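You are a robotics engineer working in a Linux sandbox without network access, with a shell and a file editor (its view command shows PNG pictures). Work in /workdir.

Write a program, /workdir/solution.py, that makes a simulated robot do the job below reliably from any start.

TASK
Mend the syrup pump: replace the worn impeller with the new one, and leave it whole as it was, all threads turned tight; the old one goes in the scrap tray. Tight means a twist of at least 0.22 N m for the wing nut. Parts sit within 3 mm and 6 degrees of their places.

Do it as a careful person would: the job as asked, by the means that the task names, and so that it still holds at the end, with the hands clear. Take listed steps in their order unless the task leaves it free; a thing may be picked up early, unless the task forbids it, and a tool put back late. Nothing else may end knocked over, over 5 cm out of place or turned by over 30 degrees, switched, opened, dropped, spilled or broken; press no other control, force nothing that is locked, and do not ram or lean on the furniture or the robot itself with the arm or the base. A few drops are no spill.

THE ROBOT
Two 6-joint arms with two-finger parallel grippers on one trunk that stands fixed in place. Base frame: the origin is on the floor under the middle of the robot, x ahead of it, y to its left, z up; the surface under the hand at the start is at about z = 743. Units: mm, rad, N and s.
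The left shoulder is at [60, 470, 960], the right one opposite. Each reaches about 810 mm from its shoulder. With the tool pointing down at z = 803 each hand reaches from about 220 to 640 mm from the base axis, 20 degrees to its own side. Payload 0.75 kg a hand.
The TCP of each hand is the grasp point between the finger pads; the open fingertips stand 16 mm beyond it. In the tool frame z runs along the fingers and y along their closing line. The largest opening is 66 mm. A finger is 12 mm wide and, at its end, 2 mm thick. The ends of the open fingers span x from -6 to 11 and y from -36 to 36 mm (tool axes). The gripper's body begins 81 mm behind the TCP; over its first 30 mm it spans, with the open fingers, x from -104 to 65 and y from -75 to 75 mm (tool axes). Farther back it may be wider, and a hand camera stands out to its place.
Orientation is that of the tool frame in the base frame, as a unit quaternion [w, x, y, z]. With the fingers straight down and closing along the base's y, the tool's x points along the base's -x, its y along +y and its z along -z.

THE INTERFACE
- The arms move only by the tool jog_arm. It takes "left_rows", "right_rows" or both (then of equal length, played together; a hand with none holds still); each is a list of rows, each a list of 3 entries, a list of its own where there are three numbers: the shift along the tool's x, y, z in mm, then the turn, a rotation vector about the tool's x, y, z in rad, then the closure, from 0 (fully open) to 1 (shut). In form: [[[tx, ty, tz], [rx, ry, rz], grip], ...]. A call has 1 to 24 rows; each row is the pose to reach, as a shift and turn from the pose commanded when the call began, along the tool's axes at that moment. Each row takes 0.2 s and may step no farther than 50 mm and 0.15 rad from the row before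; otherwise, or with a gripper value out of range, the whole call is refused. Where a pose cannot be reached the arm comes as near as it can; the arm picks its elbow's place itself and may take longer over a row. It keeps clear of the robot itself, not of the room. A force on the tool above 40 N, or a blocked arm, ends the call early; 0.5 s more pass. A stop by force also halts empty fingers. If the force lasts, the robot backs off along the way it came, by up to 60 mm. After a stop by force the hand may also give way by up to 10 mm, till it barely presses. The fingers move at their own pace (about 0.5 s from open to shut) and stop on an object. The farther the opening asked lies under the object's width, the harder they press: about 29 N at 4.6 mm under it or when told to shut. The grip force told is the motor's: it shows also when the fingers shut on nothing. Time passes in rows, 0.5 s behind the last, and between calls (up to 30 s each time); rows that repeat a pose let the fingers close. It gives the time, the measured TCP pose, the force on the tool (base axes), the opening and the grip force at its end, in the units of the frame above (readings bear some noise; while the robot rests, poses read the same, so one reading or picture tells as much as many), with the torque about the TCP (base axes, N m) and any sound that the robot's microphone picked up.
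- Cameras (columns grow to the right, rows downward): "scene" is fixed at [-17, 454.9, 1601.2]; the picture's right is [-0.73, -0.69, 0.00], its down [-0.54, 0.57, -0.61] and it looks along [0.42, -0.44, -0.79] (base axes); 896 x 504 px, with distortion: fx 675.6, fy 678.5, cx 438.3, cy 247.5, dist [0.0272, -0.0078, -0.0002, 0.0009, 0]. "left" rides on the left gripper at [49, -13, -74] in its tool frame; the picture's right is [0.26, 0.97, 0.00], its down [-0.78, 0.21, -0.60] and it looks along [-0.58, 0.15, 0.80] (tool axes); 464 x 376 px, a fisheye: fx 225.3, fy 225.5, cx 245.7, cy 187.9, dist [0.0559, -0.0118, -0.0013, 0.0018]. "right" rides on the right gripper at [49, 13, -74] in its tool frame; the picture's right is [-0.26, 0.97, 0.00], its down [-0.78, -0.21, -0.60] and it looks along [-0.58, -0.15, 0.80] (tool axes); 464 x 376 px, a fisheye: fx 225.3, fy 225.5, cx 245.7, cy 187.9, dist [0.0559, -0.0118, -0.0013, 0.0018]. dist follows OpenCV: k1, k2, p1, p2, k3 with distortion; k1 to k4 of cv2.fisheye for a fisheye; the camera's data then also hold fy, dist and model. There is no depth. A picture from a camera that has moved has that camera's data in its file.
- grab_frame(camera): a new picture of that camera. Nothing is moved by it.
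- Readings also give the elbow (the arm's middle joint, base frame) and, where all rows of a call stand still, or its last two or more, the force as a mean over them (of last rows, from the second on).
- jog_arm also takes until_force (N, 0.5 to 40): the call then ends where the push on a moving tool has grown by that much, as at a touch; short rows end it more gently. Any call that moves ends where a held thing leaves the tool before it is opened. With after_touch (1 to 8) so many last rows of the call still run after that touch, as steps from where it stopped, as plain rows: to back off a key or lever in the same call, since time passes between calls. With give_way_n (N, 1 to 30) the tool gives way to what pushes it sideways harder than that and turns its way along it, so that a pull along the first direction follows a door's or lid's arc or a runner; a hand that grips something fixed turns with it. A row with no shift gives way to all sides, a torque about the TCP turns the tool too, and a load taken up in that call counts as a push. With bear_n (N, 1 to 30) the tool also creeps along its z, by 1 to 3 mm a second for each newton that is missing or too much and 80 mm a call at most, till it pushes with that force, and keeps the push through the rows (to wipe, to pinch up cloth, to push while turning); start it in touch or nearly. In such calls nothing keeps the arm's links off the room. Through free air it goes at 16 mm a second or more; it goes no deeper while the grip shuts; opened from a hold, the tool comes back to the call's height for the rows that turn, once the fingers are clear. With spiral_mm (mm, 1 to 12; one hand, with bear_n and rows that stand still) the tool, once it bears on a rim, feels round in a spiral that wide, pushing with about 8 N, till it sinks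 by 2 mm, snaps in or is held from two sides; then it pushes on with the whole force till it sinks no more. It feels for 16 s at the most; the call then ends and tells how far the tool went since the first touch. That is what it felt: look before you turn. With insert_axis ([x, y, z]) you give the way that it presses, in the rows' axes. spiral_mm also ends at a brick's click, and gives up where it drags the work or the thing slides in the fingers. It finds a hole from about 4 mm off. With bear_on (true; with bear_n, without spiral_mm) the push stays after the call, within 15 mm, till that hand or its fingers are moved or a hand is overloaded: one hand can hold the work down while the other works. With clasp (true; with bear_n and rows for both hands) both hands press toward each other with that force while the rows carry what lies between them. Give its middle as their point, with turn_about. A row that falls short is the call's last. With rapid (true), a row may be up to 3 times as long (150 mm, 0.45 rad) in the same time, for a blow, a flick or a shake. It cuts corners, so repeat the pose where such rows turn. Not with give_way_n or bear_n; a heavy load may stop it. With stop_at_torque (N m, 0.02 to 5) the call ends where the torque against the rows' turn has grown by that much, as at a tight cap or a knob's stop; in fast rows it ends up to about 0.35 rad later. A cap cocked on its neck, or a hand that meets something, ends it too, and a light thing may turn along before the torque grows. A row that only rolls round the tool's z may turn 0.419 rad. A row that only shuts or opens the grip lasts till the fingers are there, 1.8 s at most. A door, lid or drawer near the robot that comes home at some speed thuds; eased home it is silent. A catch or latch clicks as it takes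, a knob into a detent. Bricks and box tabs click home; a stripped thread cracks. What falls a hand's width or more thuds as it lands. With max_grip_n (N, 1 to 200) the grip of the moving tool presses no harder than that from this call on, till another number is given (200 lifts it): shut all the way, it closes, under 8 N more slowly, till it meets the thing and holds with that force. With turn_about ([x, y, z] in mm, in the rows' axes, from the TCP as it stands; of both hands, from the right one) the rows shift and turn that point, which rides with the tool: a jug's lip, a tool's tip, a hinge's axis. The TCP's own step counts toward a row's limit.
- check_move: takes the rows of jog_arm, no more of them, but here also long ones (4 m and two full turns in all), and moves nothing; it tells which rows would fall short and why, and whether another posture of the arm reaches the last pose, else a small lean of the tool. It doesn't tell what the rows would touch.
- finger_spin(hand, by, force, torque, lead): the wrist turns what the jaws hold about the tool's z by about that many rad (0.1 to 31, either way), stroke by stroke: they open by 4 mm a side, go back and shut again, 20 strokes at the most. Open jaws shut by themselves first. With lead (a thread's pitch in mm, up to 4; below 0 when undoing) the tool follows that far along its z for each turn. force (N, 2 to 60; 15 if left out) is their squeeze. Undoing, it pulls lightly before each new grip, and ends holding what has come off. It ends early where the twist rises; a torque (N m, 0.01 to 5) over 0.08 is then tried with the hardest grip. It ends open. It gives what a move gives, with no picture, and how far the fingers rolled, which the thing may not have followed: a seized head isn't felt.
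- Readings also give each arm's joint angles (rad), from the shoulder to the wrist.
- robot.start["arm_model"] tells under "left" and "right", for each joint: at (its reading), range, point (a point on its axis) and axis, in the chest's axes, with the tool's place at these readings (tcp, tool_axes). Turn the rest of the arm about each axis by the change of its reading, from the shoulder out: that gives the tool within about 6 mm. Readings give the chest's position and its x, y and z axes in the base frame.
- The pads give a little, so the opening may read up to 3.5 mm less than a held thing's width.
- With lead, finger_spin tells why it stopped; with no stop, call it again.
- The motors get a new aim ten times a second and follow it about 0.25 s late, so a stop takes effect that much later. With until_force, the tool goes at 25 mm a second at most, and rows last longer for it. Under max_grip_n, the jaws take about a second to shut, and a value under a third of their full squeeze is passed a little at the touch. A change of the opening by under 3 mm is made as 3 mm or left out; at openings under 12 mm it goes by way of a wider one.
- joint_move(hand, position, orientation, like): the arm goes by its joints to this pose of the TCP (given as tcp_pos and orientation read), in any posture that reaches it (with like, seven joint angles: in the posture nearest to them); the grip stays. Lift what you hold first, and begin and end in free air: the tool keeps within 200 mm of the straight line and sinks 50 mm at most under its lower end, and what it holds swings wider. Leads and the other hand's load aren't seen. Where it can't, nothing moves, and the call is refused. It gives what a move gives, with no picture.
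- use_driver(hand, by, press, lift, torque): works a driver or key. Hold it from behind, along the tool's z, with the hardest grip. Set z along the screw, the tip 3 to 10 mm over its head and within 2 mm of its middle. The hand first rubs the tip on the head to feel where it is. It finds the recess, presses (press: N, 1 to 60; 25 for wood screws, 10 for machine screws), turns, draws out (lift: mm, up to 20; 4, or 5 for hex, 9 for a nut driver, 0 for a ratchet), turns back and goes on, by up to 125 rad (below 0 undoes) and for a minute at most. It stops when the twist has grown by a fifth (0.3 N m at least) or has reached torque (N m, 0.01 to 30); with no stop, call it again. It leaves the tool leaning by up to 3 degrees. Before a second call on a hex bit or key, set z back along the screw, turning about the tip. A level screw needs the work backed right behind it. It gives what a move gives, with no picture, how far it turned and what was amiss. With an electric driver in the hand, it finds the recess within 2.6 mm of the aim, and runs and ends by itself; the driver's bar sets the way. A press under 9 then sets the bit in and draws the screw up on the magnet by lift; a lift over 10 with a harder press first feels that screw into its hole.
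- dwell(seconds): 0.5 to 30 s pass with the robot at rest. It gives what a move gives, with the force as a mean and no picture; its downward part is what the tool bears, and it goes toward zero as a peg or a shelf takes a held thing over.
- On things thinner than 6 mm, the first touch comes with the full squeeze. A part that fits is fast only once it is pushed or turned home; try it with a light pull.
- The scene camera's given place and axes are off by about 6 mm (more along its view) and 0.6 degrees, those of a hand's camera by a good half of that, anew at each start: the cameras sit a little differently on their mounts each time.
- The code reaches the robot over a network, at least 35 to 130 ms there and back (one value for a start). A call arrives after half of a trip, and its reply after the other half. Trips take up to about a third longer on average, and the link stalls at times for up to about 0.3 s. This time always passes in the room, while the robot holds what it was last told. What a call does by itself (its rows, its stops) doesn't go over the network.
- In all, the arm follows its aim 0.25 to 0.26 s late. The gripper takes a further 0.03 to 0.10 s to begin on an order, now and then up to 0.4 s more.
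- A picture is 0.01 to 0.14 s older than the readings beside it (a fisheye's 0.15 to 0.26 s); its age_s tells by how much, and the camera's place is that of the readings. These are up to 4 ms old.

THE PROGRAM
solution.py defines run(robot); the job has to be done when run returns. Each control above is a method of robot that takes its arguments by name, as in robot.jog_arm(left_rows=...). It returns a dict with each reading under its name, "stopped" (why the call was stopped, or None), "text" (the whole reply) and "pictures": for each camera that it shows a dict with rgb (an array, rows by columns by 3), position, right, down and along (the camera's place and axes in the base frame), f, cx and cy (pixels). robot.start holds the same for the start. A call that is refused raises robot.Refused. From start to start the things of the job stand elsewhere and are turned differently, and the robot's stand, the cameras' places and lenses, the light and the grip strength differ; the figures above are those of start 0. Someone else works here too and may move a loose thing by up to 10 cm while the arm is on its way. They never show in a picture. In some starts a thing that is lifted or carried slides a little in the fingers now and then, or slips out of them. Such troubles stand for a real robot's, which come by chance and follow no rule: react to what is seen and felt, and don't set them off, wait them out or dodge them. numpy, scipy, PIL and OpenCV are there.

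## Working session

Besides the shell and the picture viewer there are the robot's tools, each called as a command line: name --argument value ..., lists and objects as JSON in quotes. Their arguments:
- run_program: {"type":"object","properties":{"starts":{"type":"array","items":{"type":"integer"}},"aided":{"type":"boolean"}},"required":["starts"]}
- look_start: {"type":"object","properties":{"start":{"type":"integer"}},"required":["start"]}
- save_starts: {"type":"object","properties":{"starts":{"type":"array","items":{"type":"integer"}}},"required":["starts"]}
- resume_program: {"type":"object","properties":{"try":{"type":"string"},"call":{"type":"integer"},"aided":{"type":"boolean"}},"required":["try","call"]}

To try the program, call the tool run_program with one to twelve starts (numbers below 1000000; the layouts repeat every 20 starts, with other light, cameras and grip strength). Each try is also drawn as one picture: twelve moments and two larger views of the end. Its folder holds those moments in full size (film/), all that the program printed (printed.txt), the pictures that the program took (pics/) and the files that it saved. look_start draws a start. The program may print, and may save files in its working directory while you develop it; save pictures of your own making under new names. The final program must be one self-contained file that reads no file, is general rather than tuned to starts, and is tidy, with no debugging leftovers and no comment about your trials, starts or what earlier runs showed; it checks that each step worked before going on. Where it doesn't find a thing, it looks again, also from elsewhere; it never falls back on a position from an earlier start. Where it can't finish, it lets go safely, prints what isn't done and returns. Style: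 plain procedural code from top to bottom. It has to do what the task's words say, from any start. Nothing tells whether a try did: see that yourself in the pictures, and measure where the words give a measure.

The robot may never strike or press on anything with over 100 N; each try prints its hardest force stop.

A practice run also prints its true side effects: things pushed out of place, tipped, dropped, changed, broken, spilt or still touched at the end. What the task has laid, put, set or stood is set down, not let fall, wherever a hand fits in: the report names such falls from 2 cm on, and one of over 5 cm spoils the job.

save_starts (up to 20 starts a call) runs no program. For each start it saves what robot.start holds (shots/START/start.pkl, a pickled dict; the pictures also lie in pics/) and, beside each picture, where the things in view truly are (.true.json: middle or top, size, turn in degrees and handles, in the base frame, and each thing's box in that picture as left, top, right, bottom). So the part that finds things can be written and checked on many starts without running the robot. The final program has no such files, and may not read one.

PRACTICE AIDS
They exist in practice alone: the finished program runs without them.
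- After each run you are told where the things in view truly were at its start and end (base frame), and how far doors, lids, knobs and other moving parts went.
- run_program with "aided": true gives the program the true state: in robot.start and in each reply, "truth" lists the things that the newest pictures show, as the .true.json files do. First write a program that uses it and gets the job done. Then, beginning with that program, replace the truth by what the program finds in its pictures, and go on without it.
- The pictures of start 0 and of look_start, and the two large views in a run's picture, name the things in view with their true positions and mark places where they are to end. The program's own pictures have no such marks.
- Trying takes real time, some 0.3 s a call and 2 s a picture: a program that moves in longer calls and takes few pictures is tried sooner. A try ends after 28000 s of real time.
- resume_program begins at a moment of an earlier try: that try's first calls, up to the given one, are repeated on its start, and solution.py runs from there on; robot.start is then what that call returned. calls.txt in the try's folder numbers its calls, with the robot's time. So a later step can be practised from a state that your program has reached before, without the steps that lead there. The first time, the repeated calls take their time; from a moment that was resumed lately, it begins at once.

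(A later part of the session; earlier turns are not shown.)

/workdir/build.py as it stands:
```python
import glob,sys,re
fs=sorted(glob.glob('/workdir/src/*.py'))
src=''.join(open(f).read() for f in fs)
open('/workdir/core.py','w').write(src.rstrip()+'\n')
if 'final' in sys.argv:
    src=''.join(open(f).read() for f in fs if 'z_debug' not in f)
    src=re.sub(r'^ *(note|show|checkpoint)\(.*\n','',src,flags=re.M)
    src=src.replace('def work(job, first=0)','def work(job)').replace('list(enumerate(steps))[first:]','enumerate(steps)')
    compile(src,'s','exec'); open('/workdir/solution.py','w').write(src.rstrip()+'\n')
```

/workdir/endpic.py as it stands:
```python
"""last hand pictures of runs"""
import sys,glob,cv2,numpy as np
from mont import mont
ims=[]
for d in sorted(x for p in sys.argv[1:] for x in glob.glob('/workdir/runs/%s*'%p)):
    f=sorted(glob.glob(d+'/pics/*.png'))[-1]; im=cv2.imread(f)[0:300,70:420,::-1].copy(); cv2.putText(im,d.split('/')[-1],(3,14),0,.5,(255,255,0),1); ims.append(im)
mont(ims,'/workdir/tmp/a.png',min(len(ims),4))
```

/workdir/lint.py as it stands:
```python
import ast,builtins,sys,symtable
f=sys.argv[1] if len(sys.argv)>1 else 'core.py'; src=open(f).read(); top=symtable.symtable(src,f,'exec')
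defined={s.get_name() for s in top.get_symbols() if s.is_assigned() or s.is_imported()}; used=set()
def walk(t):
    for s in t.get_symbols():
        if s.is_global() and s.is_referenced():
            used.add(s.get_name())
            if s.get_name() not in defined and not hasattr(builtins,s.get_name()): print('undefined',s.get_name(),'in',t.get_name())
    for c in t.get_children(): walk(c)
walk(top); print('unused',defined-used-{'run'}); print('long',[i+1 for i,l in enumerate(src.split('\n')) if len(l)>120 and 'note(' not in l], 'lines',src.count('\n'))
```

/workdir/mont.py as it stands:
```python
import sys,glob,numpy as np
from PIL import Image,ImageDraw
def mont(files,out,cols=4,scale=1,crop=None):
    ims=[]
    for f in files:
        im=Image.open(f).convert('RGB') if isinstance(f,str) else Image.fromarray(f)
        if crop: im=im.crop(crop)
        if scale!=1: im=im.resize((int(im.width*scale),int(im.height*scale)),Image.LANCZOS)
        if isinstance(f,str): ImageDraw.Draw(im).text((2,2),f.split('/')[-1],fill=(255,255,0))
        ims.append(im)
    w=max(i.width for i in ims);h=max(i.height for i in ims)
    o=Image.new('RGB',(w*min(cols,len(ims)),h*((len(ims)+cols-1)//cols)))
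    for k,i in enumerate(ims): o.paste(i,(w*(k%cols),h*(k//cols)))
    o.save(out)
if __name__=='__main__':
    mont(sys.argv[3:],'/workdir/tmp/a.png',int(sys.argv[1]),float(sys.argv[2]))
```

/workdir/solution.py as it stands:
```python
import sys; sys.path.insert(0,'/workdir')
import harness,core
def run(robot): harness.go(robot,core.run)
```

View /workdir/tmp/a.png

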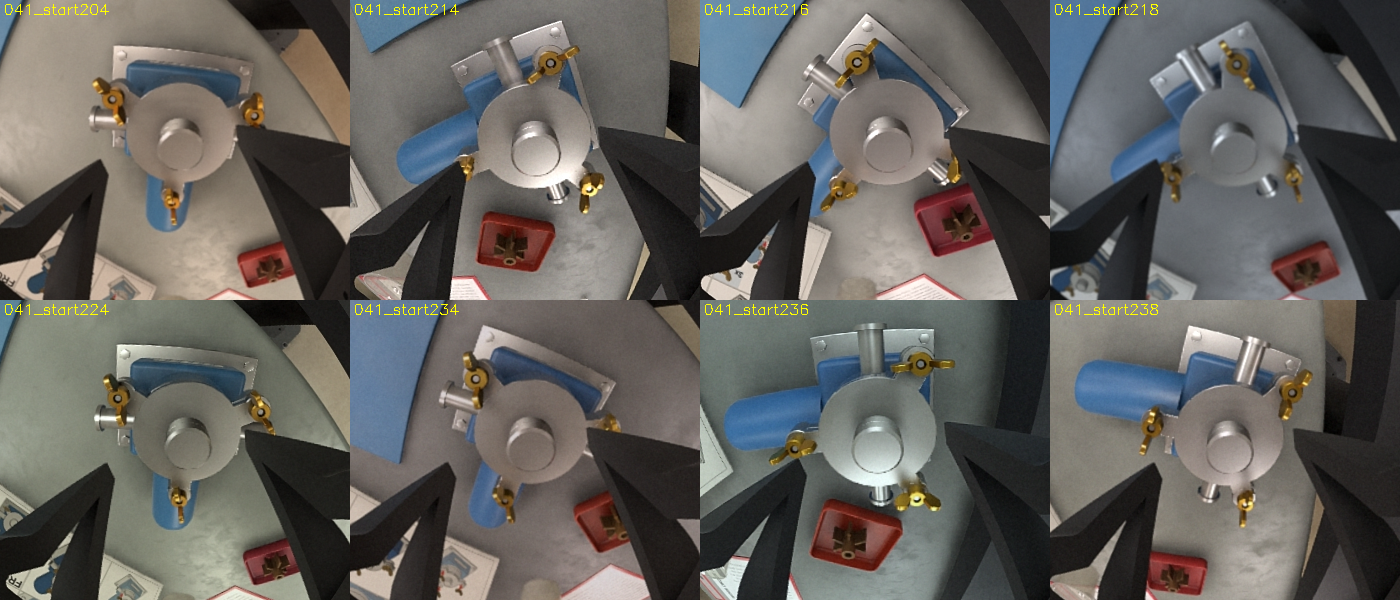

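```bash
cd /workdir && python build.py final && python lint.py solution.py; grep -nE "\bnote\(|\bshow\(|checkpoint|truth|open\(|import |pickle|print\(|first" solution.py; cp solution.py tmp/final_v3.py; sed -n 1,60p solution.py; tail -42 solution.py
```

```text
unused {'VANE'}
long [] lines 1836
7:from types import SimpleNamespace
9:import cv2
10:import numpy as np
11:from scipy.optimize import least_squares
12:from scipy.spatial import ConvexHull
13:from scipy.spatial.transform import Rotation
289:    first, second = (edges[:, 6:9] * sight).sum(1) > 0, (edges[:, 9:] * sight).sum(1) > 0
291:    edges = edges[(first != second) | (first & sharp)]
499:    offsets take its joint readings to the truth, and bias takes wanted readings to commands.
980:    """Bare places for a part in easy reach, the best first: the board for the cover, the table for the rest.
1100:    """Places from which to survey the table, the nearest first, each with its arm."""
1380:    """Tool poses that pinch a tumbled or cramped part, the best first: a nut by its wings, an impeller by two vanes.
1382:    The first leans far enough to stand a tumbled part up.
1402:    """The number of the first makeshift grip that the hand can get to, and the opening that it needs."""
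1821:            print("Gave up: %s. Not done: %s." % (trouble, "; ".join(rest[0] for rest in steps[k:])))
"""Mend the syrup pump: swap the worn impeller for the new one and close it tight.

Every part is found by fitting its outline to the hand cameras' pictures. The pump
doubles as the target on which each arm's joint offsets are calibrated.
Poses are 4x4 matrices; units are mm, rad, N and N m.
"""
from types import SimpleNamespace

import cv2
import numpy as np
from scipy.optimize import least_squares
from scipy.spatial import ConvexHull
from scipy.spatial.transform import Rotation

SIDE = {"left": 1, "right": -1}
JOINTS = [0, 1, 3, 4, 5, 6]
UP = np.array([0.0, 0.0, 1.0])
PUMP_Z = 845
TIGHT = 0.45
PITCH = 1.0
WING_ROOM = 45
WIDE = 56
GIVE = np.array([0, 1 / 180e3, 1 / 250e3, 0, 1 / 100e3, 0])
CELL = 3
CELLS = np.moveaxis(np.mgrid[180:660:CELL, -900:900:CELL], 0, 2).astype(float)


class Failed(Exception):
    """A step could not be completed."""


class Stopped(Failed):
    """The robot ended a move early."""


# ---------------------------------------------------------------- geometry

def shift(x=0.0, y=0.0, z=0.0):
    pose = np.eye(4)
    pose[:3, 3] = x, y, z
    return pose


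def turn(x=0.0, y=0.0, z=0.0):
    pose = np.eye(4)
    pose[:3, :3] = cv2.Rodrigues(np.array([x, y, z], float))[0]
    return pose


def to_pose(six):
    return shift(*six[:3]) @ turn(*six[3:6])


def to_poses(sixes):
    poses = np.tile(np.eye(4), (len(sixes), 1, 1))
    poses[:, :3, 3], poses[:, :3, :3] = sixes[:, :3], Rotation.from_rotvec(sixes[:, 3:]).as_matrix()
    return poses


def to_six(pose):
            trouble = str(error)
    return trouble


def list_steps(job):
    left, right = job.arms
    return [("find the pump", find_pump, right),
            ("calibrate the left arm", calibrate, left),
            ("find the new impeller", take_stock),
            *[("take off wing nut %d" % k, take_off_nut, nut) for k, nut in enumerate(job.nuts, 1)],
            ("take off the cover", take_off_cover),
            ("find the worn impeller", see_worn_impeller),
            ("bring the worn impeller within reach of the tray", pass_worn_impeller),
            ("put the worn impeller in the scrap tray", scrap_worn_impeller),
            ("put the new impeller on the shaft", put_in_impeller),
            ("press the new impeller home", press_impeller_home),
            ("put the cover on", put_on_cover),
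            *[("turn wing nut %d tight" % k, put_on_nut, nut) for k, nut in enumerate(job.nuts, 1)],
            ("see that the pump is whole", check_pump)]


def work(job):
    steps = list_steps(job)
    for k, (name, step, *arguments) in enumerate(steps):
        trouble = persist(job, step, *arguments)
        if trouble:
            print("Gave up: %s. Not done: %s." % (trouble, "; ".join(rest[0] for rest in steps[k:])))
            persist(job, recover)
            break
    for step in (put_aside, park):
        for arm in job.arms:
            persist(job, step, arm)


def run(robot):
    job = start_job(robot)
    job.nuts = [make_part("wing nut", NUT, 7.5, 14.6, np.pi, stud, 8) for stud in STUDS]
    job.cover = make_part("cover", COVER, 20, 34, 2 * np.pi / 3, COVER_SEAT, 16)
    job.worn = make_part("worn impeller", IMPELLER, 37.5, 21, np.pi / 3, IMPELLER_SEAT, 28)
    job.new = make_part("new impeller", IMPELLER, 37.5, 21, np.pi / 3, IMPELLER_SEAT, 28, seated=False)
    job.parts = [*job.nuts, job.cover, job.worn, job.new]
    work(job)
```

run_program --starts '[300,301,302,303,304,305,306,307,308,309]'

```text
start 300: the program ran to its end; ended at 1306 s after 830 calls; force stops 0; side effects: none; picture: runs/042_start300/film.png
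truly, at the start (base frame, mm): syrup pump middle [386.0, 30.0, 802.0], turned -135.0 degrees; new impeller middle [403.0, -369.0, 774.0], turned 15.0 degrees; pump cover middle [360.0, 56.0, 861.0], turned -135.0 degrees; wing nut middle [395.0, 22.0, 864.0], turned 71.0 degrees; wing nut middle [366.0, 127.0, 865.0], turned -155.0 degrees; wing nut middle [289.0, 50.0, 864.0], turned -135.0 degrees; scrap tray top [399.0, 278.0, 747.0], turned -95.0 degrees; scrap tray middle [399.0, 278.0, 755.0], turned -95.0 degrees; drip insert middle [267.0, 508.0, 755.0], turned -80.0 degrees; spares board middle [364.0, -323.0, 747.0], turned -79.0 degrees; pump leaflet middle [723.0, -12.0, 874.0], turned -93.0 degrees; deli cup middle [657.0, 287.0, 781.0], turned 2.0 degrees
truly, at the end (base frame, mm): syrup pump middle [386.0, 30.0, 802.0], turned -135.0 degrees; pump cover middle [360.0, 56.0, 861.0], turned -135.0 degrees; wing nut middle [395.0, 22.0, 864.0], turned -77.0 degrees; wing nut middle [366.0, 127.0, 864.0], turned 121.0 degrees; wing nut middle [289.0, 50.0, 864.0], turned -91.0 degrees; worn impeller middle [404.0, 278.0, 770.0], turned -110.0 degrees; scrap tray top [401.0, 276.0, 747.0], turned -95.0 degrees; drip insert middle [267.0, 508.0, 755.0], turned -80.0 degrees; spares board middle [364.0, -323.0, 747.0], turned -79.0 degrees; scrap tray middle [401.0, 276.0, 755.0], turned -95.0 degrees

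start 301: the program ran to its end; ended at 1430 s after 877 calls; force stops 0; side effects: none; picture: runs/042_start301/film.png
truly, at the start (base frame, mm): syrup pump middle [300.0, -205.0, 794.0], turned -98.0 degrees; new impeller middle [380.0, -456.0, 770.0], turned 33.0 degrees; pump cover middle [267.0, -201.0, 847.0], turned -98.0 degrees; wing nut middle [311.0, -207.0, 851.0], turned -125.0 degrees; wing nut middle [233.0, -147.0, 850.0], turned -98.0 degrees; wing nut middle [220.0, -244.0, 851.0], turned 121.0 degrees; scrap tray top [393.0, 133.0, 745.0], turned -118.0 degrees; scrap tray middle [393.0, 133.0, 754.0], turned -118.0 degrees; spares board middle [347.0, -439.0, 745.0], turned -97.0 degrees; drip insert middle [284.0, 371.0, 754.0], turned -84.0 degrees
truly, at the end (base frame, mm): syrup pump middle [299.0, -206.0, 794.0], turned -98.0 degrees; pump cover middle [267.0, -202.0, 847.0], turned -98.0 degrees; wing nut middle [310.0, -207.0, 850.0], turned 149.0 degrees; wing nut middle [232.0, -147.0, 850.0], turned -158.0 degrees; wing nut middle [219.0, -245.0, 850.0], turned -156.0 degrees; worn impeller middle [398.0, 138.0, 766.0], turned -86.0 degrees; scrap tray top [393.0, 132.0, 745.0], turned -118.0 degrees; spares board middle [347.0, -439.0, 745.0], turned -97.0 degrees

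start 302: the program ran to its end; ended at 1193 s after 759 calls; force stops 0; side effects: none; picture: runs/042_start302/film.png
truly, at the start (base frame, mm): syrup pump middle [384.0, -166.0, 797.0], turned -124.0 degrees; new impeller middle [469.0, -484.0, 771.0], turned -36.0 degrees; pump cover middle [355.0, -146.0, 853.0], turned -124.0 degrees; wing nut middle [393.0, -172.0, 857.0], turned 84.0 degrees; wing nut middle [349.0, -80.0, 857.0], turned -17.0 degrees; wing nut middle [291.0, -164.0, 857.0], turned 95.0 degrees; scrap tray top [419.0, 96.0, 746.0], turned -93.0 degrees; scrap tray middle [419.0, 96.0, 755.0], turned -93.0 degrees; drip insert middle [359.0, 321.0, 754.0], turned -88.0 degrees; spares board middle [364.0, -517.0, 746.0], turned -103.0 degrees; deli cup middle [716.0, 50.0, 780.0], turned -6.0 degrees
truly, at the end (base frame, mm): syrup pump middle [384.0, -166.0, 797.0], turned -124.0 degrees; pump cover middle [356.0, -146.0, 853.0], turned -124.0 degrees; wing nut middle [393.0, -172.0, 856.0], turned -44.0 degrees; wing nut middle [349.0, -79.0, 856.0], turned 147.0 degrees; wing nut middle [291.0, -164.0, 856.0], turned -26.0 degrees; worn impeller middle [427.0, 95.0, 768.0], turned -101.0 degrees; scrap tray top [421.0, 95.0, 746.0], turned -93.0 degrees; spares board middle [364.0, -517.0, 746.0], turned -103.0 degrees; drip insert middle [359.0, 321.0, 754.0], turned -88.0 degrees

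start 303: the program ran to its end; ended at 1233 s after 772 calls; force stops 0; side effects: none; picture: runs/042_start303/film.png
truly, at the start (base frame, mm): syrup pump middle [326.0, -62.0, 804.0], turned -115.0 degrees; new impeller middle [358.0, -368.0, 777.0], turned -112.0 degrees; pump cover middle [293.0, -46.0, 861.0], turned -115.0 degrees; wing nut middle [337.0, -67.0, 865.0], turned -130.0 degrees; wing nut middle [276.0, 21.0, 865.0], turned -140.0 degrees; wing nut middle [230.0, -75.0, 866.0], turned -117.0 degrees; scrap tray top [495.0, 141.0, 750.0], turned -70.0 degrees; scrap tray middle [495.0, 141.0, 760.0], turned -70.0 degrees; spares board middle [360.0, -353.0, 751.0], turned -98.0 degrees; drip insert middle [367.0, 439.0, 759.0], turned -89.0 degrees
truly, at the end (base frame, mm): syrup pump middle [326.0, -62.0, 804.0], turned -116.0 degrees; pump cover middle [294.0, -46.0, 861.0], turned -116.0 degrees; wing nut middle [336.0, -67.0, 864.0], turned -70.0 degrees; wing nut middle [276.0, 21.0, 864.0], turned 90.0 degrees; wing nut middle [230.0, -75.0, 864.0], turned -49.0 degrees; worn impeller middle [504.0, 146.0, 773.0], turned -85.0 degrees; scrap tray top [496.0, 141.0, 750.0], turned -70.0 degrees; drip insert middle [367.0, 439.0, 759.0], turned -89.0 degrees; spares board middle [360.0, -353.0, 751.0], turned -98.0 degrees

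start 304: the program ran to its end; ended at 1438 s after 853 calls; force stops 0; side effects: none; picture: runs/042_start304/film.png
truly, at the start (base frame, mm): syrup pump middle [381.0, -40.0, 798.0], turned -55.0 degrees; new impeller middle [415.0, -428.0, 772.0], turned 173.0 degrees; pump cover middle [353.0, -59.0, 852.0], turned -55.0 degrees; wing nut middle [390.0, -34.0, 855.0], turned -55.0 degrees; wing nut middle [289.0, -42.0, 855.0], turned -55.0 degrees; wing nut middle [347.0, -125.0, 855.0], turned -55.0 degrees; scrap tray top [453.0, 285.0, 747.0], turned -116.0 degrees; scrap tray middle [453.0, 285.0, 755.0], turned -116.0 degrees
truly, at the end (base frame, mm): syrup pump middle [381.0, -40.0, 798.0], turned -55.0 degrees; pump cover middle [353.0, -60.0, 852.0], turned -55.0 degrees; wing nut middle [390.0, -34.0, 855.0], turned 56.0 degrees; wing nut middle [289.0, -42.0, 855.0], turned -119.0 degrees; wing nut middle [347.0, -125.0, 855.0], turned -128.0 degrees; worn impeller middle [456.0, 290.0, 768.0], turned -13.0 degrees; scrap tray top [453.0, 285.0, 747.0], turned -116.0 degrees; drip insert middle [335.0, 469.0, 755.0], turned -80.0 degrees; spares board middle [431.0, -395.0, 747.0], turned -87.0 degrees; scrap tray middle [453.0, 285.0, 755.0], turned -116.0 degrees

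start 305: the program ran to its end; ended at 1348 s after 822 calls; force stops 0; side effects: none; picture: runs/042_start305/film.png
truly, at the start (base frame, mm): syrup pump middle [365.0, -175.0, 804.0], turned -77.0 degrees; new impeller middle [296.0, -416.0, 778.0], turned 179.0 degrees; pump cover middle [331.0, -183.0, 860.0], turned -77.0 degrees; wing nut middle [376.0, -172.0, 863.0], turned 149.0 degrees; wing nut middle [277.0, -142.0, 863.0], turned 22.0 degrees; wing nut middle [300.0, -243.0, 864.0], turned 135.0 degrees; scrap tray top [361.0, 161.0, 752.0], turned -82.0 degrees; scrap tray middle [361.0, 161.0, 761.0], turned -82.0 degrees; spares board middle [391.0, -502.0, 752.0], turned -79.0 degrees; pump leaflet middle [686.0, -135.0, 880.0], turned -96.0 degrees; drip insert middle [222.0, 347.0, 760.0], turned -75.0 degrees; deli cup middle [630.0, 160.0, 784.0], turned 7.0 degrees
truly, at the end (base frame, mm): syrup pump middle [365.0, -175.0, 804.0], turned -77.0 degrees; pump cover middle [330.0, -184.0, 860.0], turned -77.0 degrees; wing nut middle [376.0, -172.0, 863.0], turned 107.0 degrees; wing nut middle [276.0, -142.0, 863.0], turned -50.0 degrees; wing nut middle [300.0, -244.0, 863.0], turned -63.0 degrees; worn impeller middle [365.0, 167.0, 774.0], turned -59.0 degrees; scrap tray top [362.0, 159.0, 752.0], turned -82.0 degrees; spares board middle [391.0, -502.0, 752.0], turned -79.0 degrees; drip insert middle [222.0, 347.0, 760.0], turned -75.0 degrees

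start 306: the program ran to its end; ended at 1180 s after 716 calls; force stops 0; side effects: none; picture: runs/042_start306/film.png
truly, at the start (base frame, mm): syrup pump middle [388.0, -187.0, 807.0], turned -119.0 degrees; new impeller middle [500.0, -397.0, 781.0], turned 161.0 degrees; pump cover middle [356.0, -170.0, 865.0], turned -119.0 degrees; wing nut middle [398.0, -193.0, 869.0], turned 164.0 degrees; wing nut middle [343.0, -101.0, 868.0], turned -119.0 degrees; wing nut middle [291.0, -195.0, 868.0], turned -21.0 degrees; scrap tray top [472.0, 147.0, 754.0], turned -76.0 degrees; scrap tray middle [472.0, 147.0, 763.0], turned -76.0 degrees; spares board middle [454.0, -452.0, 754.0], turned -80.0 degrees; drip insert middle [304.0, 367.0, 762.0], turned -76.0 degrees; pump leaflet middle [723.0, -150.0, 885.0], turned -87.0 degrees
truly, at the end (base frame, mm): syrup pump middle [388.0, -187.0, 807.0], turned -119.0 degrees; pump cover middle [356.0, -171.0, 865.0], turned -119.0 degrees; wing nut middle [398.0, -193.0, 868.0], turned -105.0 degrees; wing nut middle [343.0, -102.0, 868.0], turned 102.0 degrees; wing nut middle [291.0, -195.0, 868.0], turned -78.0 degrees; worn impeller middle [480.0, 150.0, 777.0], turned -86.0 degrees; scrap tray top [474.0, 146.0, 754.0], turned -76.0 degrees; spares board middle [454.0, -452.0, 754.0], turned -80.0 degrees

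start 307: the program ran to its end; ended at 1323 s after 784 calls; force stops 0; side effects: none; picture: runs/042_start307/film.png
truly, at the start (base frame, mm): syrup pump middle [357.0, -135.0, 796.0], turned -62.0 degrees; new impeller middle [339.0, -493.0, 768.0], turned 41.0 degrees; pump cover middle [324.0, -153.0, 855.0], turned -62.0 degrees; wing nut middle [368.0, -129.0, 858.0], turned -62.0 degrees; wing nut middle [258.0, -125.0, 860.0], turned -130.0 degrees; wing nut middle [309.0, -223.0, 858.0], turned -62.0 degrees; scrap tray top [411.0, 187.0, 741.0], turned -89.0 degrees; scrap tray middle [411.0, 187.0, 750.0], turned -89.0 degrees; spares board middle [316.0, -432.0, 740.0], turned -79.0 degrees; pump leaflet middle [628.0, -120.0, 866.0], turned -92.0 degrees; drip insert middle [290.0, 406.0, 748.0], turned -85.0 degrees
truly, at the end (base frame, mm): syrup pump middle [357.0, -135.0, 796.0], turned -62.0 degrees; new impeller middle [312.0, -159.0, 832.0], turned 119.0 degrees; pump cover middle [323.0, -152.0, 855.0], turned -62.0 degrees; wing nut middle [368.0, -129.0, 858.0], turned 31.0 degrees; wing nut middle [258.0, -125.0, 858.0], turned 85.0 degrees; wing nut middle [309.0, -223.0, 858.0], turned 57.0 degrees; worn impeller middle [415.0, 189.0, 764.0], turned -33.0 degrees; scrap tray top [411.0, 187.0, 741.0], turned -89.0 degrees; spares board middle [316.0, -432.0, 740.0], turned -79.0 degrees; drip insert middle [290.0, 406.0, 748.0], turned -85.0 degrees

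start 308: the program ran to its end; ended at 1355 s after 860 calls; force stops 0; side effects: none; picture: runs/042_start308/film.png
truly, at the start (base frame, mm): syrup pump middle [425.0, -175.0, 791.0], turned -79.0 degrees; new impeller middle [440.0, -535.0, 765.0], turned -31.0 degrees; pump cover middle [390.0, -182.0, 849.0], turned -79.0 degrees; wing nut middle [437.0, -172.0, 854.0], turned -177.0 degrees; wing nut middle [335.0, -138.0, 854.0], turned -173.0 degrees; wing nut middle [356.0, -243.0, 853.0], turned -139.0 degrees; scrap tray top [497.0, 105.0, 737.0], turned -106.0 degrees; scrap tray middle [497.0, 105.0, 745.0], turned -106.0 degrees; spares board middle [439.0, -502.0, 738.0], turned -90.0 degrees; drip insert middle [361.0, 325.0, 746.0], turned -83.0 degrees
truly, at the end (base frame, mm): syrup pump middle [425.0, -175.0, 791.0], turned -79.0 degrees; new impeller middle [376.0, -184.0, 826.0], turned 42.0 degrees; pump cover middle [390.0, -182.0, 849.0], turned -79.0 degrees; wing nut middle [436.0, -173.0, 852.0], turned 97.0 degrees; wing nut middle [335.0, -138.0, 852.0], turned 97.0 degrees; wing nut middle [356.0, -243.0, 852.0], turned 51.0 degrees; worn impeller middle [499.0, 108.0, 760.0], turned -47.0 degrees; scrap tray top [497.0, 105.0, 737.0], turned -106.0 degrees; spares board middle [439.0, -502.0, 738.0], turned -90.0 degrees; drip insert middle [361.0, 325.0, 746.0], turned -83.0 degrees

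start 309: the program ran to its end; ended at 1409 s after 862 calls; force stops 0; side effects: none; picture: runs/042_start309/film.png
truly, at the start (base frame, mm): syrup pump middle [389.0, -125.0, 796.0], turned -85.0 degrees; new impeller middle [457.0, -437.0, 770.0], turned 17.0 degrees; pump cover middle [354.0, -129.0, 854.0], turned -85.0 degrees; wing nut middle [401.0, -124.0, 857.0], turned -150.0 degrees; wing nut middle [304.0, -80.0, 857.0], turned 43.0 degrees; wing nut middle [314.0, -186.0, 857.0], turned 94.0 degrees; scrap tray top [488.0, 65.0, 743.0], turned -99.0 degrees; scrap tray middle [488.0, 65.0, 752.0], turned -99.0 degrees; drip insert middle [378.0, 310.0, 752.0], turned -86.0 degrees
truly, at the end (base frame, mm): syrup pump middle [389.0, -125.0, 796.0], turned -85.0 degrees; new impeller middle [340.0, -130.0, 831.0], turned 35.0 degrees; pump cover middle [353.0, -129.0, 854.0], turned -85.0 degrees; wing nut middle [401.0, -124.0, 856.0], turned -10.0 degrees; wing nut middle [304.0, -80.0, 856.0], turned 35.0 degrees; wing nut middle [314.0, -186.0, 856.0], turned 26.0 degrees; worn impeller middle [498.0, 62.0, 766.0], turned -56.0 degrees; scrap tray top [490.0, 63.0, 743.0], turned -100.0 degrees; spares board middle [406.0, -523.0, 743.0], turned -97.0 degrees; drip insert middle [378.0, 310.0, 752.0], turned -86.0 degrees
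```

```bash
cd /workdir && wc -c runs/042*/printed.txt; python endpic.py 042; head -c 600 runs/042_start300/calls.txt; echo; grep -n "torque" runs/042_start300/calls.txt | tail -8 | cut -c1-300; sed -n '/^def tighten/,/^def [a-su-z]/p' solution.py | head -60
```

```text
0 runs/042_start300/printed.txt
0 runs/042_start301/printed.txt
0 runs/042_start302/printed.txt
0 runs/042_start303/printed.txt
0 runs/042_start304/printed.txt
0 runs/042_start305/printed.txt
0 runs/042_start306/printed.txt
0 runs/042_start307/printed.txt
0 runs/042_start308/printed.txt
0 runs/042_start309/printed.txt
0 total
1 2.9 s jog_arm
2 4.8 s jog_arm
3 4.9 s grab_frame
4 5.9 s grab_frame
5 9.6 s jog_arm
6 9.6 s grab_frame
7 10.5 s grab_frame
8 14.0 s jog_arm
9 14.1 s grab_frame
10 15.1 s grab_frame
11 20.4 s jog_arm
12 22.3 s jog_arm
13 24.3 s jog_arm
14 25.2 s jog_arm
15 25.3 s grab_frame
16 26.3 s jog_arm
17 26.4 s grab_frame
18 26.6 s grab_frame
19 29.6 s jog_arm
20 29.7 s grab_frame
21 32.7 s jog_arm
22 32.7 s grab_frame
23 35.7 s jog_arm
24 35.8 s grab_frame
25 39.1 s jog_arm
26 39.2 s grab_frame
27 41.7 s jog_arm
28 41.7 s grab_frame
29 47.4 s jog_arm
30 49.0 s jog_arm
31 54.4 s jog_arm
32 55.3 s jog_a
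```

View /workdir/tmp/a.png

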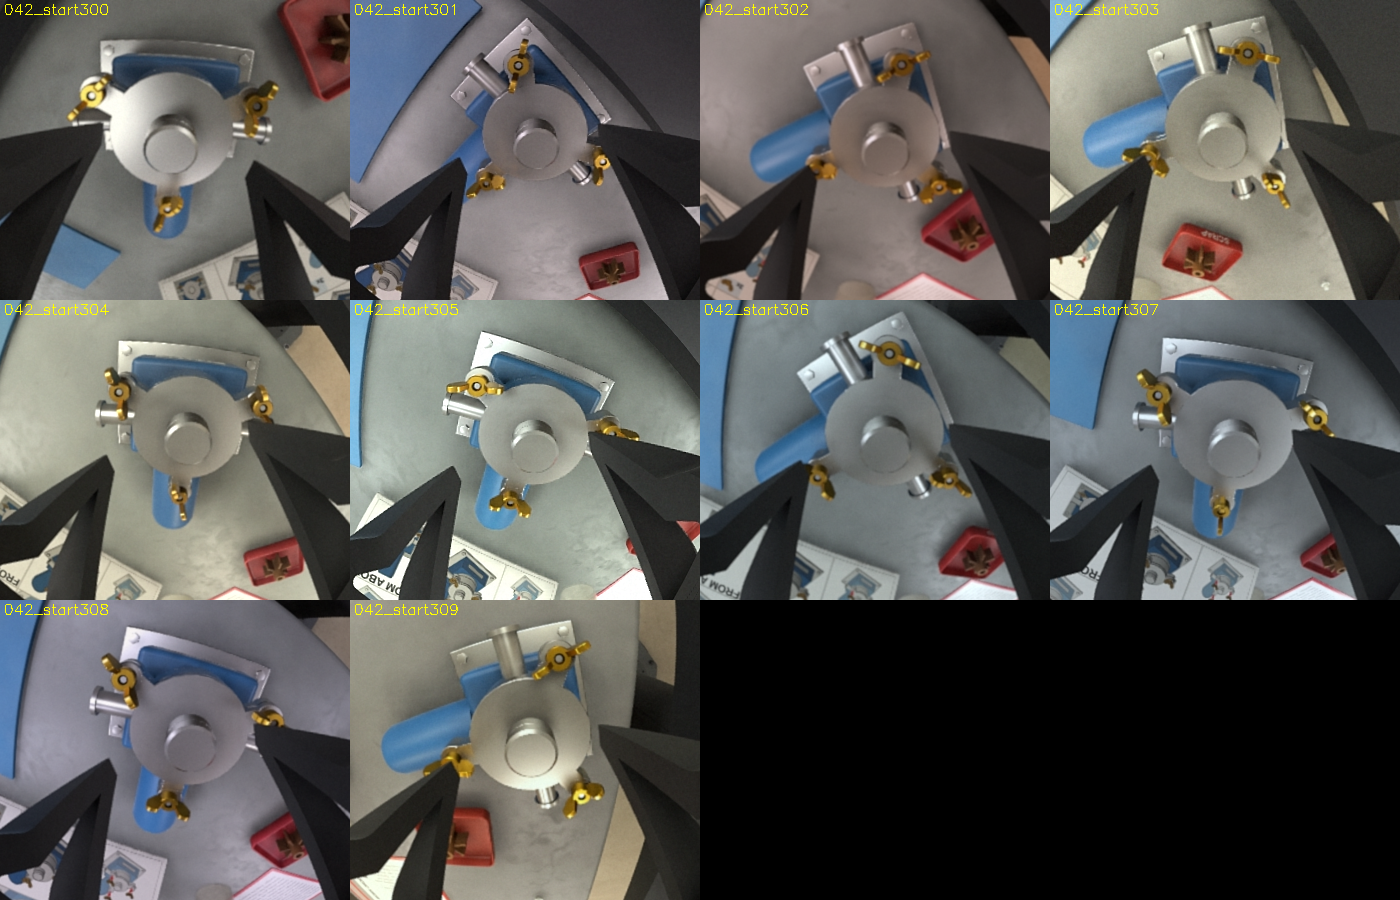

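```bash
cd /workdir && cmp solution.py tmp/final_v3.py && echo same; grep -n "TIGHT" solution.py; grep -vhE "^[0-9]+ [0-9.]+ s (jog_arm|grab_frame|finger_spin|dwell)$" runs/042*/calls.txt | cut -c1-160 | sed -E 's/^[0-9]+ [0-9.]+ s //; s/[0-9.]+/N/g' | sort | uniq -c | sort -rn | head
```

```text
same
19:TIGHT = 0.45
1562:    while twist_on(job, arm) < TIGHT:
```

run_program --starts '[310,311,312,313,314,315,316,317,318,319]'

```text
start 310: the program ran to its end; ended at 1540 s after 915 calls; force stops 0; side effects: none; picture: runs/043_start310/film.png
truly, at the start (base frame, mm): syrup pump middle [401.0, -183.0, 791.0], turned -74.0 degrees; new impeller middle [449.0, -413.0, 762.0], turned -61.0 degrees; pump cover middle [365.0, -193.0, 851.0], turned -74.0 degrees; wing nut middle [413.0, -179.0, 856.0], turned -84.0 degrees; wing nut middle [305.0, -152.0, 853.0], turned -74.0 degrees; wing nut middle [336.0, -259.0, 853.0], turned -74.0 degrees; scrap tray top [482.0, 102.0, 735.0], turned -110.0 degrees; scrap tray middle [482.0, 102.0, 743.0], turned -110.0 degrees
truly, at the end (base frame, mm): syrup pump middle [401.0, -183.0, 791.0], turned -74.0 degrees; new impeller middle [351.0, -197.0, 827.0], turned -14.0 degrees; pump cover middle [365.0, -193.0, 851.0], turned -73.0 degrees; wing nut middle [413.0, -180.0, 853.0], turned 19.0 degrees; wing nut middle [305.0, -153.0, 853.0], turned -167.0 degrees; wing nut middle [336.0, -260.0, 853.0], turned -161.0 degrees; worn impeller middle [487.0, 106.0, 758.0], turned -45.0 degrees; scrap tray top [482.0, 103.0, 735.0], turned -110.0 degrees; spares board middle [413.0, -475.0, 735.0], turned -99.0 degrees; drip insert middle [332.0, 368.0, 743.0], turned -81.0 degrees

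start 311: the program ran to its end; ended at 1499 s after 920 calls; force stops 1, the hardest at 54 N; side effects: none; picture: runs/043_start311/film.png
truly, at the start (base frame, mm): syrup pump middle [416.0, -119.0, 799.0], turned -67.0 degrees; new impeller middle [273.0, -428.0, 774.0], turned 104.0 degrees; pump cover middle [385.0, -132.0, 854.0], turned -67.0 degrees; wing nut middle [426.0, -114.0, 856.0], turned -67.0 degrees; wing nut middle [326.0, -103.0, 857.0], turned -165.0 degrees; wing nut middle [366.0, -195.0, 857.0], turned -93.0 degrees; scrap tray top [421.0, 126.0, 749.0], turned -75.0 degrees; scrap tray middle [421.0, 126.0, 758.0], turned -75.0 degrees; drip insert middle [360.0, 349.0, 757.0], turned -88.0 degrees; deli cup middle [715.0, 76.0, 781.0], turned -6.0 degrees
truly, at the end (base frame, mm): syrup pump middle [416.0, -119.0, 799.0], turned -67.0 degrees; pump cover middle [385.0, -132.0, 853.0], turned -67.0 degrees; wing nut middle [426.0, -115.0, 856.0], turned -95.0 degrees; wing nut middle [326.0, -102.0, 856.0], turned 62.0 degrees; wing nut middle [366.0, -195.0, 856.0], turned 93.0 degrees; worn impeller middle [423.0, 127.0, 770.0], turned -33.0 degrees; scrap tray top [421.0, 126.0, 749.0], turned -75.0 degrees; spares board middle [332.0, -512.0, 749.0], turned -104.0 degrees; drip insert middle [360.0, 349.0, 757.0], turned -88.0 degrees

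start 312: the program ran to its end; ended at 1273 s after 816 calls; force stops 0; side effects: none; picture: runs/043_start312/film.png
truly, at the start (base frame, mm): syrup pump middle [387.0, -183.0, 803.0], turned -151.0 degrees; new impeller middle [431.0, -503.0, 777.0], turned 106.0 degrees; pump cover middle [370.0, -153.0, 858.0], turned -151.0 degrees; wing nut middle [392.0, -193.0, 860.0], turned -151.0 degrees; wing nut middle [394.0, -91.0, 860.0], turned -151.0 degrees; wing nut middle [305.0, -140.0, 860.0], turned -151.0 degrees; scrap tray top [428.0, 70.0, 752.0], turned -78.0 degrees; scrap tray middle [428.0, 70.0, 761.0], turned -78.0 degrees; drip insert middle [372.0, 310.0, 761.0], turned -86.0 degrees
truly, at the end (base frame, mm): syrup pump middle [387.0, -183.0, 803.0], turned -151.0 degrees; pump cover middle [370.0, -153.0, 858.0], turned -151.0 degrees; wing nut middle [392.0, -193.0, 860.0], turned 173.0 degrees; wing nut middle [394.0, -91.0, 860.0], turned 147.0 degrees; wing nut middle [305.0, -140.0, 860.0], turned -169.0 degrees; worn impeller middle [436.0, 68.0, 774.0], turned -122.0 degrees; scrap tray top [429.0, 68.0, 752.0], turned -78.0 degrees; spares board middle [373.0, -554.0, 752.0], turned -99.0 degrees; drip insert middle [372.0, 310.0, 761.0], turned -86.0 degrees

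start 313: the program ran to its end; ended at 1356 s after 846 calls; force stops 0; side effects: none; picture: runs/043_start313/film.png
truly, at the start (base frame, mm): syrup pump middle [324.0, -250.0, 800.0], turned -115.0 degrees; new impeller middle [356.0, -638.0, 775.0], turned -104.0 degrees; pump cover middle [293.0, -236.0, 856.0], turned -115.0 degrees; wing nut middle [335.0, -255.0, 858.0], turned -115.0 degrees; wing nut middle [275.0, -171.0, 859.0], turned 61.0 degrees; wing nut middle [232.0, -264.0, 859.0], turned -162.0 degrees; scrap tray top [515.0, 13.0, 749.0], turned -91.0 degrees; drip insert middle [343.0, 305.0, 756.0], turned -87.0 degrees; spares board middle [349.0, -567.0, 749.0], turned -96.0 degrees
truly, at the end (base frame, mm): syrup pump middle [324.0, -250.0, 800.0], turned -115.0 degrees; new impeller middle [280.0, -231.0, 834.0], turned -54.0 degrees; pump cover middle [293.0, -236.0, 855.0], turned -115.0 degrees; wing nut middle [334.0, -255.0, 858.0], turned -61.0 degrees; wing nut middle [274.0, -171.0, 858.0], turned 148.0 degrees; wing nut middle [232.0, -265.0, 858.0], turned -50.0 degrees; worn impeller middle [528.0, 14.0, 771.0], turned -96.0 degrees; scrap tray top [516.0, 13.0, 749.0], turned -91.0 degrees; spares board middle [349.0, -567.0, 749.0], turned -96.0 degrees; drip insert middle [343.0, 305.0, 756.0], turned -87.0 degrees

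start 314: the program ran to its end; ended at 1339 s after 805 calls; force stops 0; side effects: none; picture: runs/043_start314/film.png
truly, at the start (base frame, mm): syrup pump middle [420.0, -48.0, 800.0], turned -76.0 degrees; new impeller middle [503.0, -293.0, 774.0], turned 58.0 degrees; pump cover middle [387.0, -57.0, 856.0], turned -76.0 degrees; wing nut middle [432.0, -46.0, 861.0], turned 173.0 degrees; wing nut middle [332.0, -17.0, 860.0], turned 172.0 degrees; wing nut middle [357.0, -118.0, 861.0], turned -130.0 degrees; scrap tray top [428.0, 162.0, 748.0], turned -111.0 degrees; scrap tray middle [428.0, 162.0, 757.0], turned -111.0 degrees; drip insert middle [292.0, 414.0, 757.0], turned -78.0 degrees; spares board middle [412.0, -302.0, 748.0], turned -80.0 degrees; deli cup middle [692.0, 213.0, 783.0], turned 5.0 degrees
truly, at the end (base frame, mm): syrup pump middle [420.0, -48.0, 800.0], turned -76.0 degrees; pump cover middle [386.0, -57.0, 856.0], turned -76.0 degrees; wing nut middle [431.0, -46.0, 859.0], turned -103.0 degrees; wing nut middle [357.0, -118.0, 859.0], turned 55.0 degrees; worn impeller middle [432.0, 162.0, 770.0], turned -50.0 degrees; scrap tray top [428.0, 162.0, 748.0], turned -111.0 degrees; spares board middle [412.0, -302.0, 748.0], turned -80.0 degrees

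start 315: the program ran to its end; ended at 1357 s after 846 calls; force stops 0; side effects: none; picture: runs/043_start315/film.png
truly, at the start (base frame, mm): syrup pump middle [343.0, -161.0, 789.0], turned -126.0 degrees; new impeller middle [314.0, -487.0, 761.0], turned 3.0 degrees; pump cover middle [314.0, -139.0, 848.0], turned -126.0 degrees; wing nut middle [353.0, -168.0, 852.0], turned 163.0 degrees; wing nut middle [309.0, -68.0, 852.0], turned 146.0 degrees; wing nut middle [244.0, -157.0, 851.0], turned -126.0 degrees; scrap tray top [445.0, 79.0, 734.0], turned -74.0 degrees; scrap tray middle [445.0, 79.0, 742.0], turned -74.0 degrees; drip insert middle [357.0, 319.0, 742.0], turned -88.0 degrees; pump leaflet middle [652.0, -319.0, 865.0], turned -94.0 degrees; deli cup middle [714.0, 47.0, 767.0], turned -6.0 degrees
truly, at the end (base frame, mm): syrup pump middle [343.0, -161.0, 789.0], turned -126.0 degrees; pump cover middle [313.0, -139.0, 848.0], turned -126.0 degrees; wing nut middle [353.0, -168.0, 851.0], turned 98.0 degrees; wing nut middle [309.0, -68.0, 851.0], turned 113.0 degrees; wing nut middle [244.0, -157.0, 851.0], turned 116.0 degrees; worn impeller middle [453.0, 79.0, 757.0], turned -103.0 degrees; scrap tray top [446.0, 78.0, 734.0], turned -74.0 degrees; spares board middle [340.0, -546.0, 734.0], turned -91.0 degrees; drip insert middle [357.0, 319.0, 742.0], turned -88.0 degrees

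start 316: the program ran to its end; ended at 1301 s after 764 calls; force stops 0; side effects: none; picture: runs/043_start316/film.png
truly, at the start (base frame, mm): syrup pump middle [357.0, -81.0, 792.0], turned -88.0 degrees; new impeller middle [310.0, -363.0, 765.0], turned 54.0 degrees; pump cover middle [322.0, -82.0, 848.0], turned -88.0 degrees; wing nut middle [369.0, -80.0, 852.0], turned 161.0 degrees; wing nut middle [276.0, -31.0, 851.0], turned -88.0 degrees; wing nut middle [280.0, -136.0, 851.0], turned -88.0 degrees; scrap tray top [352.0, 133.0, 740.0], turned -113.0 degrees; scrap tray middle [352.0, 133.0, 749.0], turned -113.0 degrees; spares board middle [284.0, -331.0, 739.0], turned -89.0 degrees; pump leaflet middle [659.0, -201.0, 874.0], turned -81.0 degrees; deli cup middle [643.0, 155.0, 771.0], turned -3.0 degrees; drip insert middle [274.0, 410.0, 748.0], turned -85.0 degrees
truly, at the end (base frame, mm): syrup pump middle [357.0, -81.0, 792.0], turned -88.0 degrees; pump cover middle [322.0, -83.0, 848.0], turned -88.0 degrees; wing nut middle [369.0, -81.0, 851.0], turned -15.0 degrees; wing nut middle [276.0, -32.0, 851.0], turned 8.0 degrees; wing nut middle [280.0, -136.0, 851.0], turned -7.0 degrees; worn impeller middle [358.0, 131.0, 762.0], turned -95.0 degrees; scrap tray top [352.0, 132.0, 740.0], turned -113.0 degrees; drip insert middle [274.0, 410.0, 748.0], turned -85.0 degrees; spares board middle [284.0, -331.0, 739.0], turned -89.0 degrees

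start 317: the program ran to its end; ended at 1531 s after 931 calls; force stops 0; side effects: none; picture: runs/043_start317/film.png
truly, at the start (base frame, mm): syrup pump middle [410.0, 72.0, 784.0], turned -109.0 degrees; new impeller middle [432.0, -194.0, 758.0], turned 113.0 degrees; pump cover middle [378.0, 83.0, 838.0], turned -109.0 degrees; wing nut middle [420.0, 69.0, 841.0], turned -109.0 degrees; wing nut middle [354.0, 144.0, 841.0], turned -1.0 degrees; wing nut middle [322.0, 49.0, 842.0], turned -174.0 degrees; scrap tray top [450.0, 300.0, 734.0], turned -72.0 degrees; scrap tray middle [450.0, 300.0, 742.0], turned -72.0 degrees; drip insert middle [294.0, 517.0, 743.0], turned -76.0 degrees; deli cup middle [700.0, 325.0, 767.0], turned 6.0 degrees
truly, at the end (base frame, mm): syrup pump middle [409.0, 73.0, 784.0], turned -109.0 degrees; pump cover middle [378.0, 83.0, 838.0], turned -109.0 degrees; wing nut middle [420.0, 69.0, 841.0], turned 146.0 degrees; wing nut middle [354.0, 144.0, 841.0], turned -36.0 degrees; wing nut middle [322.0, 50.0, 841.0], turned -37.0 degrees; worn impeller middle [457.0, 302.0, 755.0], turned -80.0 degrees; scrap tray top [452.0, 299.0, 734.0], turned -72.0 degrees; scrap tray middle [452.0, 299.0, 742.0], turned -72.0 degrees; spares board middle [445.0, -304.0, 734.0], turned -77.0 degrees

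start 318: the program ran to its end; ended at 1289 s after 780 calls; force stops 0; side effects: none; picture: runs/043_start318/film.png
truly, at the start (base frame, mm): syrup pump middle [355.0, -125.0, 797.0], turned -109.0 degrees; new impeller middle [373.0, -353.0, 771.0], turned -153.0 degrees; pump cover middle [323.0, -113.0, 851.0], turned -109.0 degrees; wing nut middle [365.0, -128.0, 855.0], turned 129.0 degrees; wing nut middle [300.0, -52.0, 855.0], turned -157.0 degrees; wing nut middle [266.0, -147.0, 854.0], turned 140.0 degrees; scrap tray top [430.0, 217.0, 746.0], turned -104.0 degrees; scrap tray middle [430.0, 217.0, 755.0], turned -104.0 degrees; drip insert middle [276.0, 430.0, 755.0], turned -77.0 degrees; spares board middle [417.0, -383.0, 746.0], turned -87.0 degrees; deli cup middle [679.0, 234.0, 779.0], turned 5.0 degrees
truly, at the end (base frame, mm): syrup pump middle [354.0, -125.0, 797.0], turned -109.0 degrees; new impeller middle [309.0, -109.0, 830.0], turned -109.0 degrees; pump cover middle [322.0, -114.0, 851.0], turned -109.0 degrees; wing nut middle [364.0, -128.0, 854.0], turned 64.0 degrees; wing nut middle [297.0, -53.0, 854.0], turned 58.0 degrees; wing nut middle [265.0, -148.0, 854.0], turned -105.0 degrees; worn impeller middle [434.0, 218.0, 768.0], turned -78.0 degrees; scrap tray top [431.0, 216.0, 746.0], turned -104.0 degrees; drip insert middle [276.0, 430.0, 755.0], turned -77.0 degrees; spares board middle [418.0, -383.0, 746.0], turned -87.0 degrees

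start 319: the program ran to its end; ended at 1335 s after 770 calls; force stops 0; side effects: none; picture: runs/043_start319/film.png
truly, at the start (base frame, mm): syrup pump middle [334.0, 26.0, 795.0], turned -38.0 degrees; new impeller middle [409.0, -337.0, 771.0], turned -160.0 degrees; pump cover middle [314.0, 0.0, 848.0], turned -38.0 degrees; wing nut middle [340.0, 34.0, 851.0], turned -38.0 degrees; wing nut middle [250.0, -3.0, 852.0], turned 178.0 degrees; wing nut middle [327.0, -63.0, 852.0], turned 53.0 degrees; scrap tray top [313.0, 322.0, 747.0], turned -77.0 degrees; scrap tray middle [313.0, 322.0, 756.0], turned -77.0 degrees; deli cup middle [594.0, 308.0, 778.0], turned 6.0 degrees; pump leaflet middle [671.0, 13.0, 878.0], turned -96.0 degrees; drip insert middle [189.0, 499.0, 755.0], turned -76.0 degrees; spares board middle [348.0, -368.0, 746.0], turned -92.0 degrees
truly, at the end (base frame, mm): syrup pump middle [331.0, 22.0, 795.0], turned -36.0 degrees; pump cover middle [312.0, -5.0, 848.0], turned -36.0 degrees; wing nut middle [337.0, 31.0, 851.0], turned 58.0 degrees; wing nut middle [248.0, -9.0, 851.0], turned 156.0 degrees; wing nut middle [327.0, -66.0, 851.0], turned 9.0 degrees; spares board middle [348.0, -368.0, 746.0], turned -92.0 degrees; scrap tray middle [314.0, 322.0, 756.0], turned -77.0 degrees; red job ticket holder middle [601.0, 509.0, 744.0], turned 5.0 degrees
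```

```bash
cd /workdir; cat runs/043*/printed.txt | wc -c; python endpic.py 043; ls runs/043_start311 runs/043_start311/film; ls runs/043_start311/pics | wc -l; ls runs/043_start311/pics | head -6; grep -vE "^[0-9]+ [0-9.]+ s (jog_arm|grab_frame|finger_spin|dwell)$" runs/043*/calls.txt | head; cat drops.py | head -40
```

```text
0
runs/043_start311:
calls.txt
film
film.png
pics
printed.txt
solution.py

runs/043_start311/film:
00_0s.png
01_38s.png
02_88s.png
03_144s.png
04_230s.png
05_357s.png
06_545s.png
07_676s.png
08_839s.png
09_1037s.png
10_1277s.png
11_1499s.png
268
000_left.json
000_left.png
000_right.json
000_right.png
000_scene.json
000_scene.png
"""dev: lets loads fall on purpose, to practise the recovery"""
import core,numpy as np,os,re
def install(plans):
    st=int(re.search(r'start(\d+)',os.getcwd())[1]); plan=list(plans[st]); travel=core.travel; ck=core.checkpoint; S={'k':-1}
    def checkpoint(job,name): S['k']=int(name.split()[0]); ck(job,name)
    def t(job,arm,goal):
        if arm.load and plan and plan[0][0]<=S['k']:
            k,frac,up=plan.pop(0); p=core.raised(arm,arm.goal,arm.goal[2,3]+up); core.move(job,arm,p)
            if frac: core.move(job,arm,core.shift(*(goal-p)[:2,3]*frac)@p)
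            core.set_opening(job,arm,core.opening(job,arm)+9); core.move(job,arm,core.raised(arm,arm.goal,arm.goal[2,3]+25)); core.set_opening(job,arm,0)
            raise core.Stopped('DROPPED '+arm.load.name)
        travel(job,arm,goal)
    core.travel=t; core.checkpoint=checkpoint
def practise(job,part,n):
    from core import pick_up,travel,set_opening,move,raised,persist,put_aside,free_spots,shift,inv,place_at,Stopped
    arm=job.arms[1] if part is job.new else core.arm_at(job,part)
    for k in range(n):
        S=[0]
        def step(job):
            pick_up(job,arm,part)
            if not S[0]:
                S[0]=1; travel(job,arm,shift(z=130)@place_at(job,arm,free_spots(job,arm,part)[0])@core.turn(.45*(k%2),.3)@inv(part.held))
                set_opening(job,arm,50); set_opening(job,arm,0); raise Stopped('DROPPED')
        core.checkpoint(job,'%d drop'%(20+k))
        if persist(job,step): print('lost at',k); return
    put_aside(job,arm); print('all',n)
def trial(w,nuts,n=4):
    st=int(re.search(r'start(\d+)',os.getcwd())[1])
    def work(job):
        for name,step,*a in core.list_steps(job)[:3+(st in nuts)]: core.persist(job,step,*a)
        practise(job,job.nuts[0] if st in nuts else job.new,n)
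    core.work=work; core.run(w)
```

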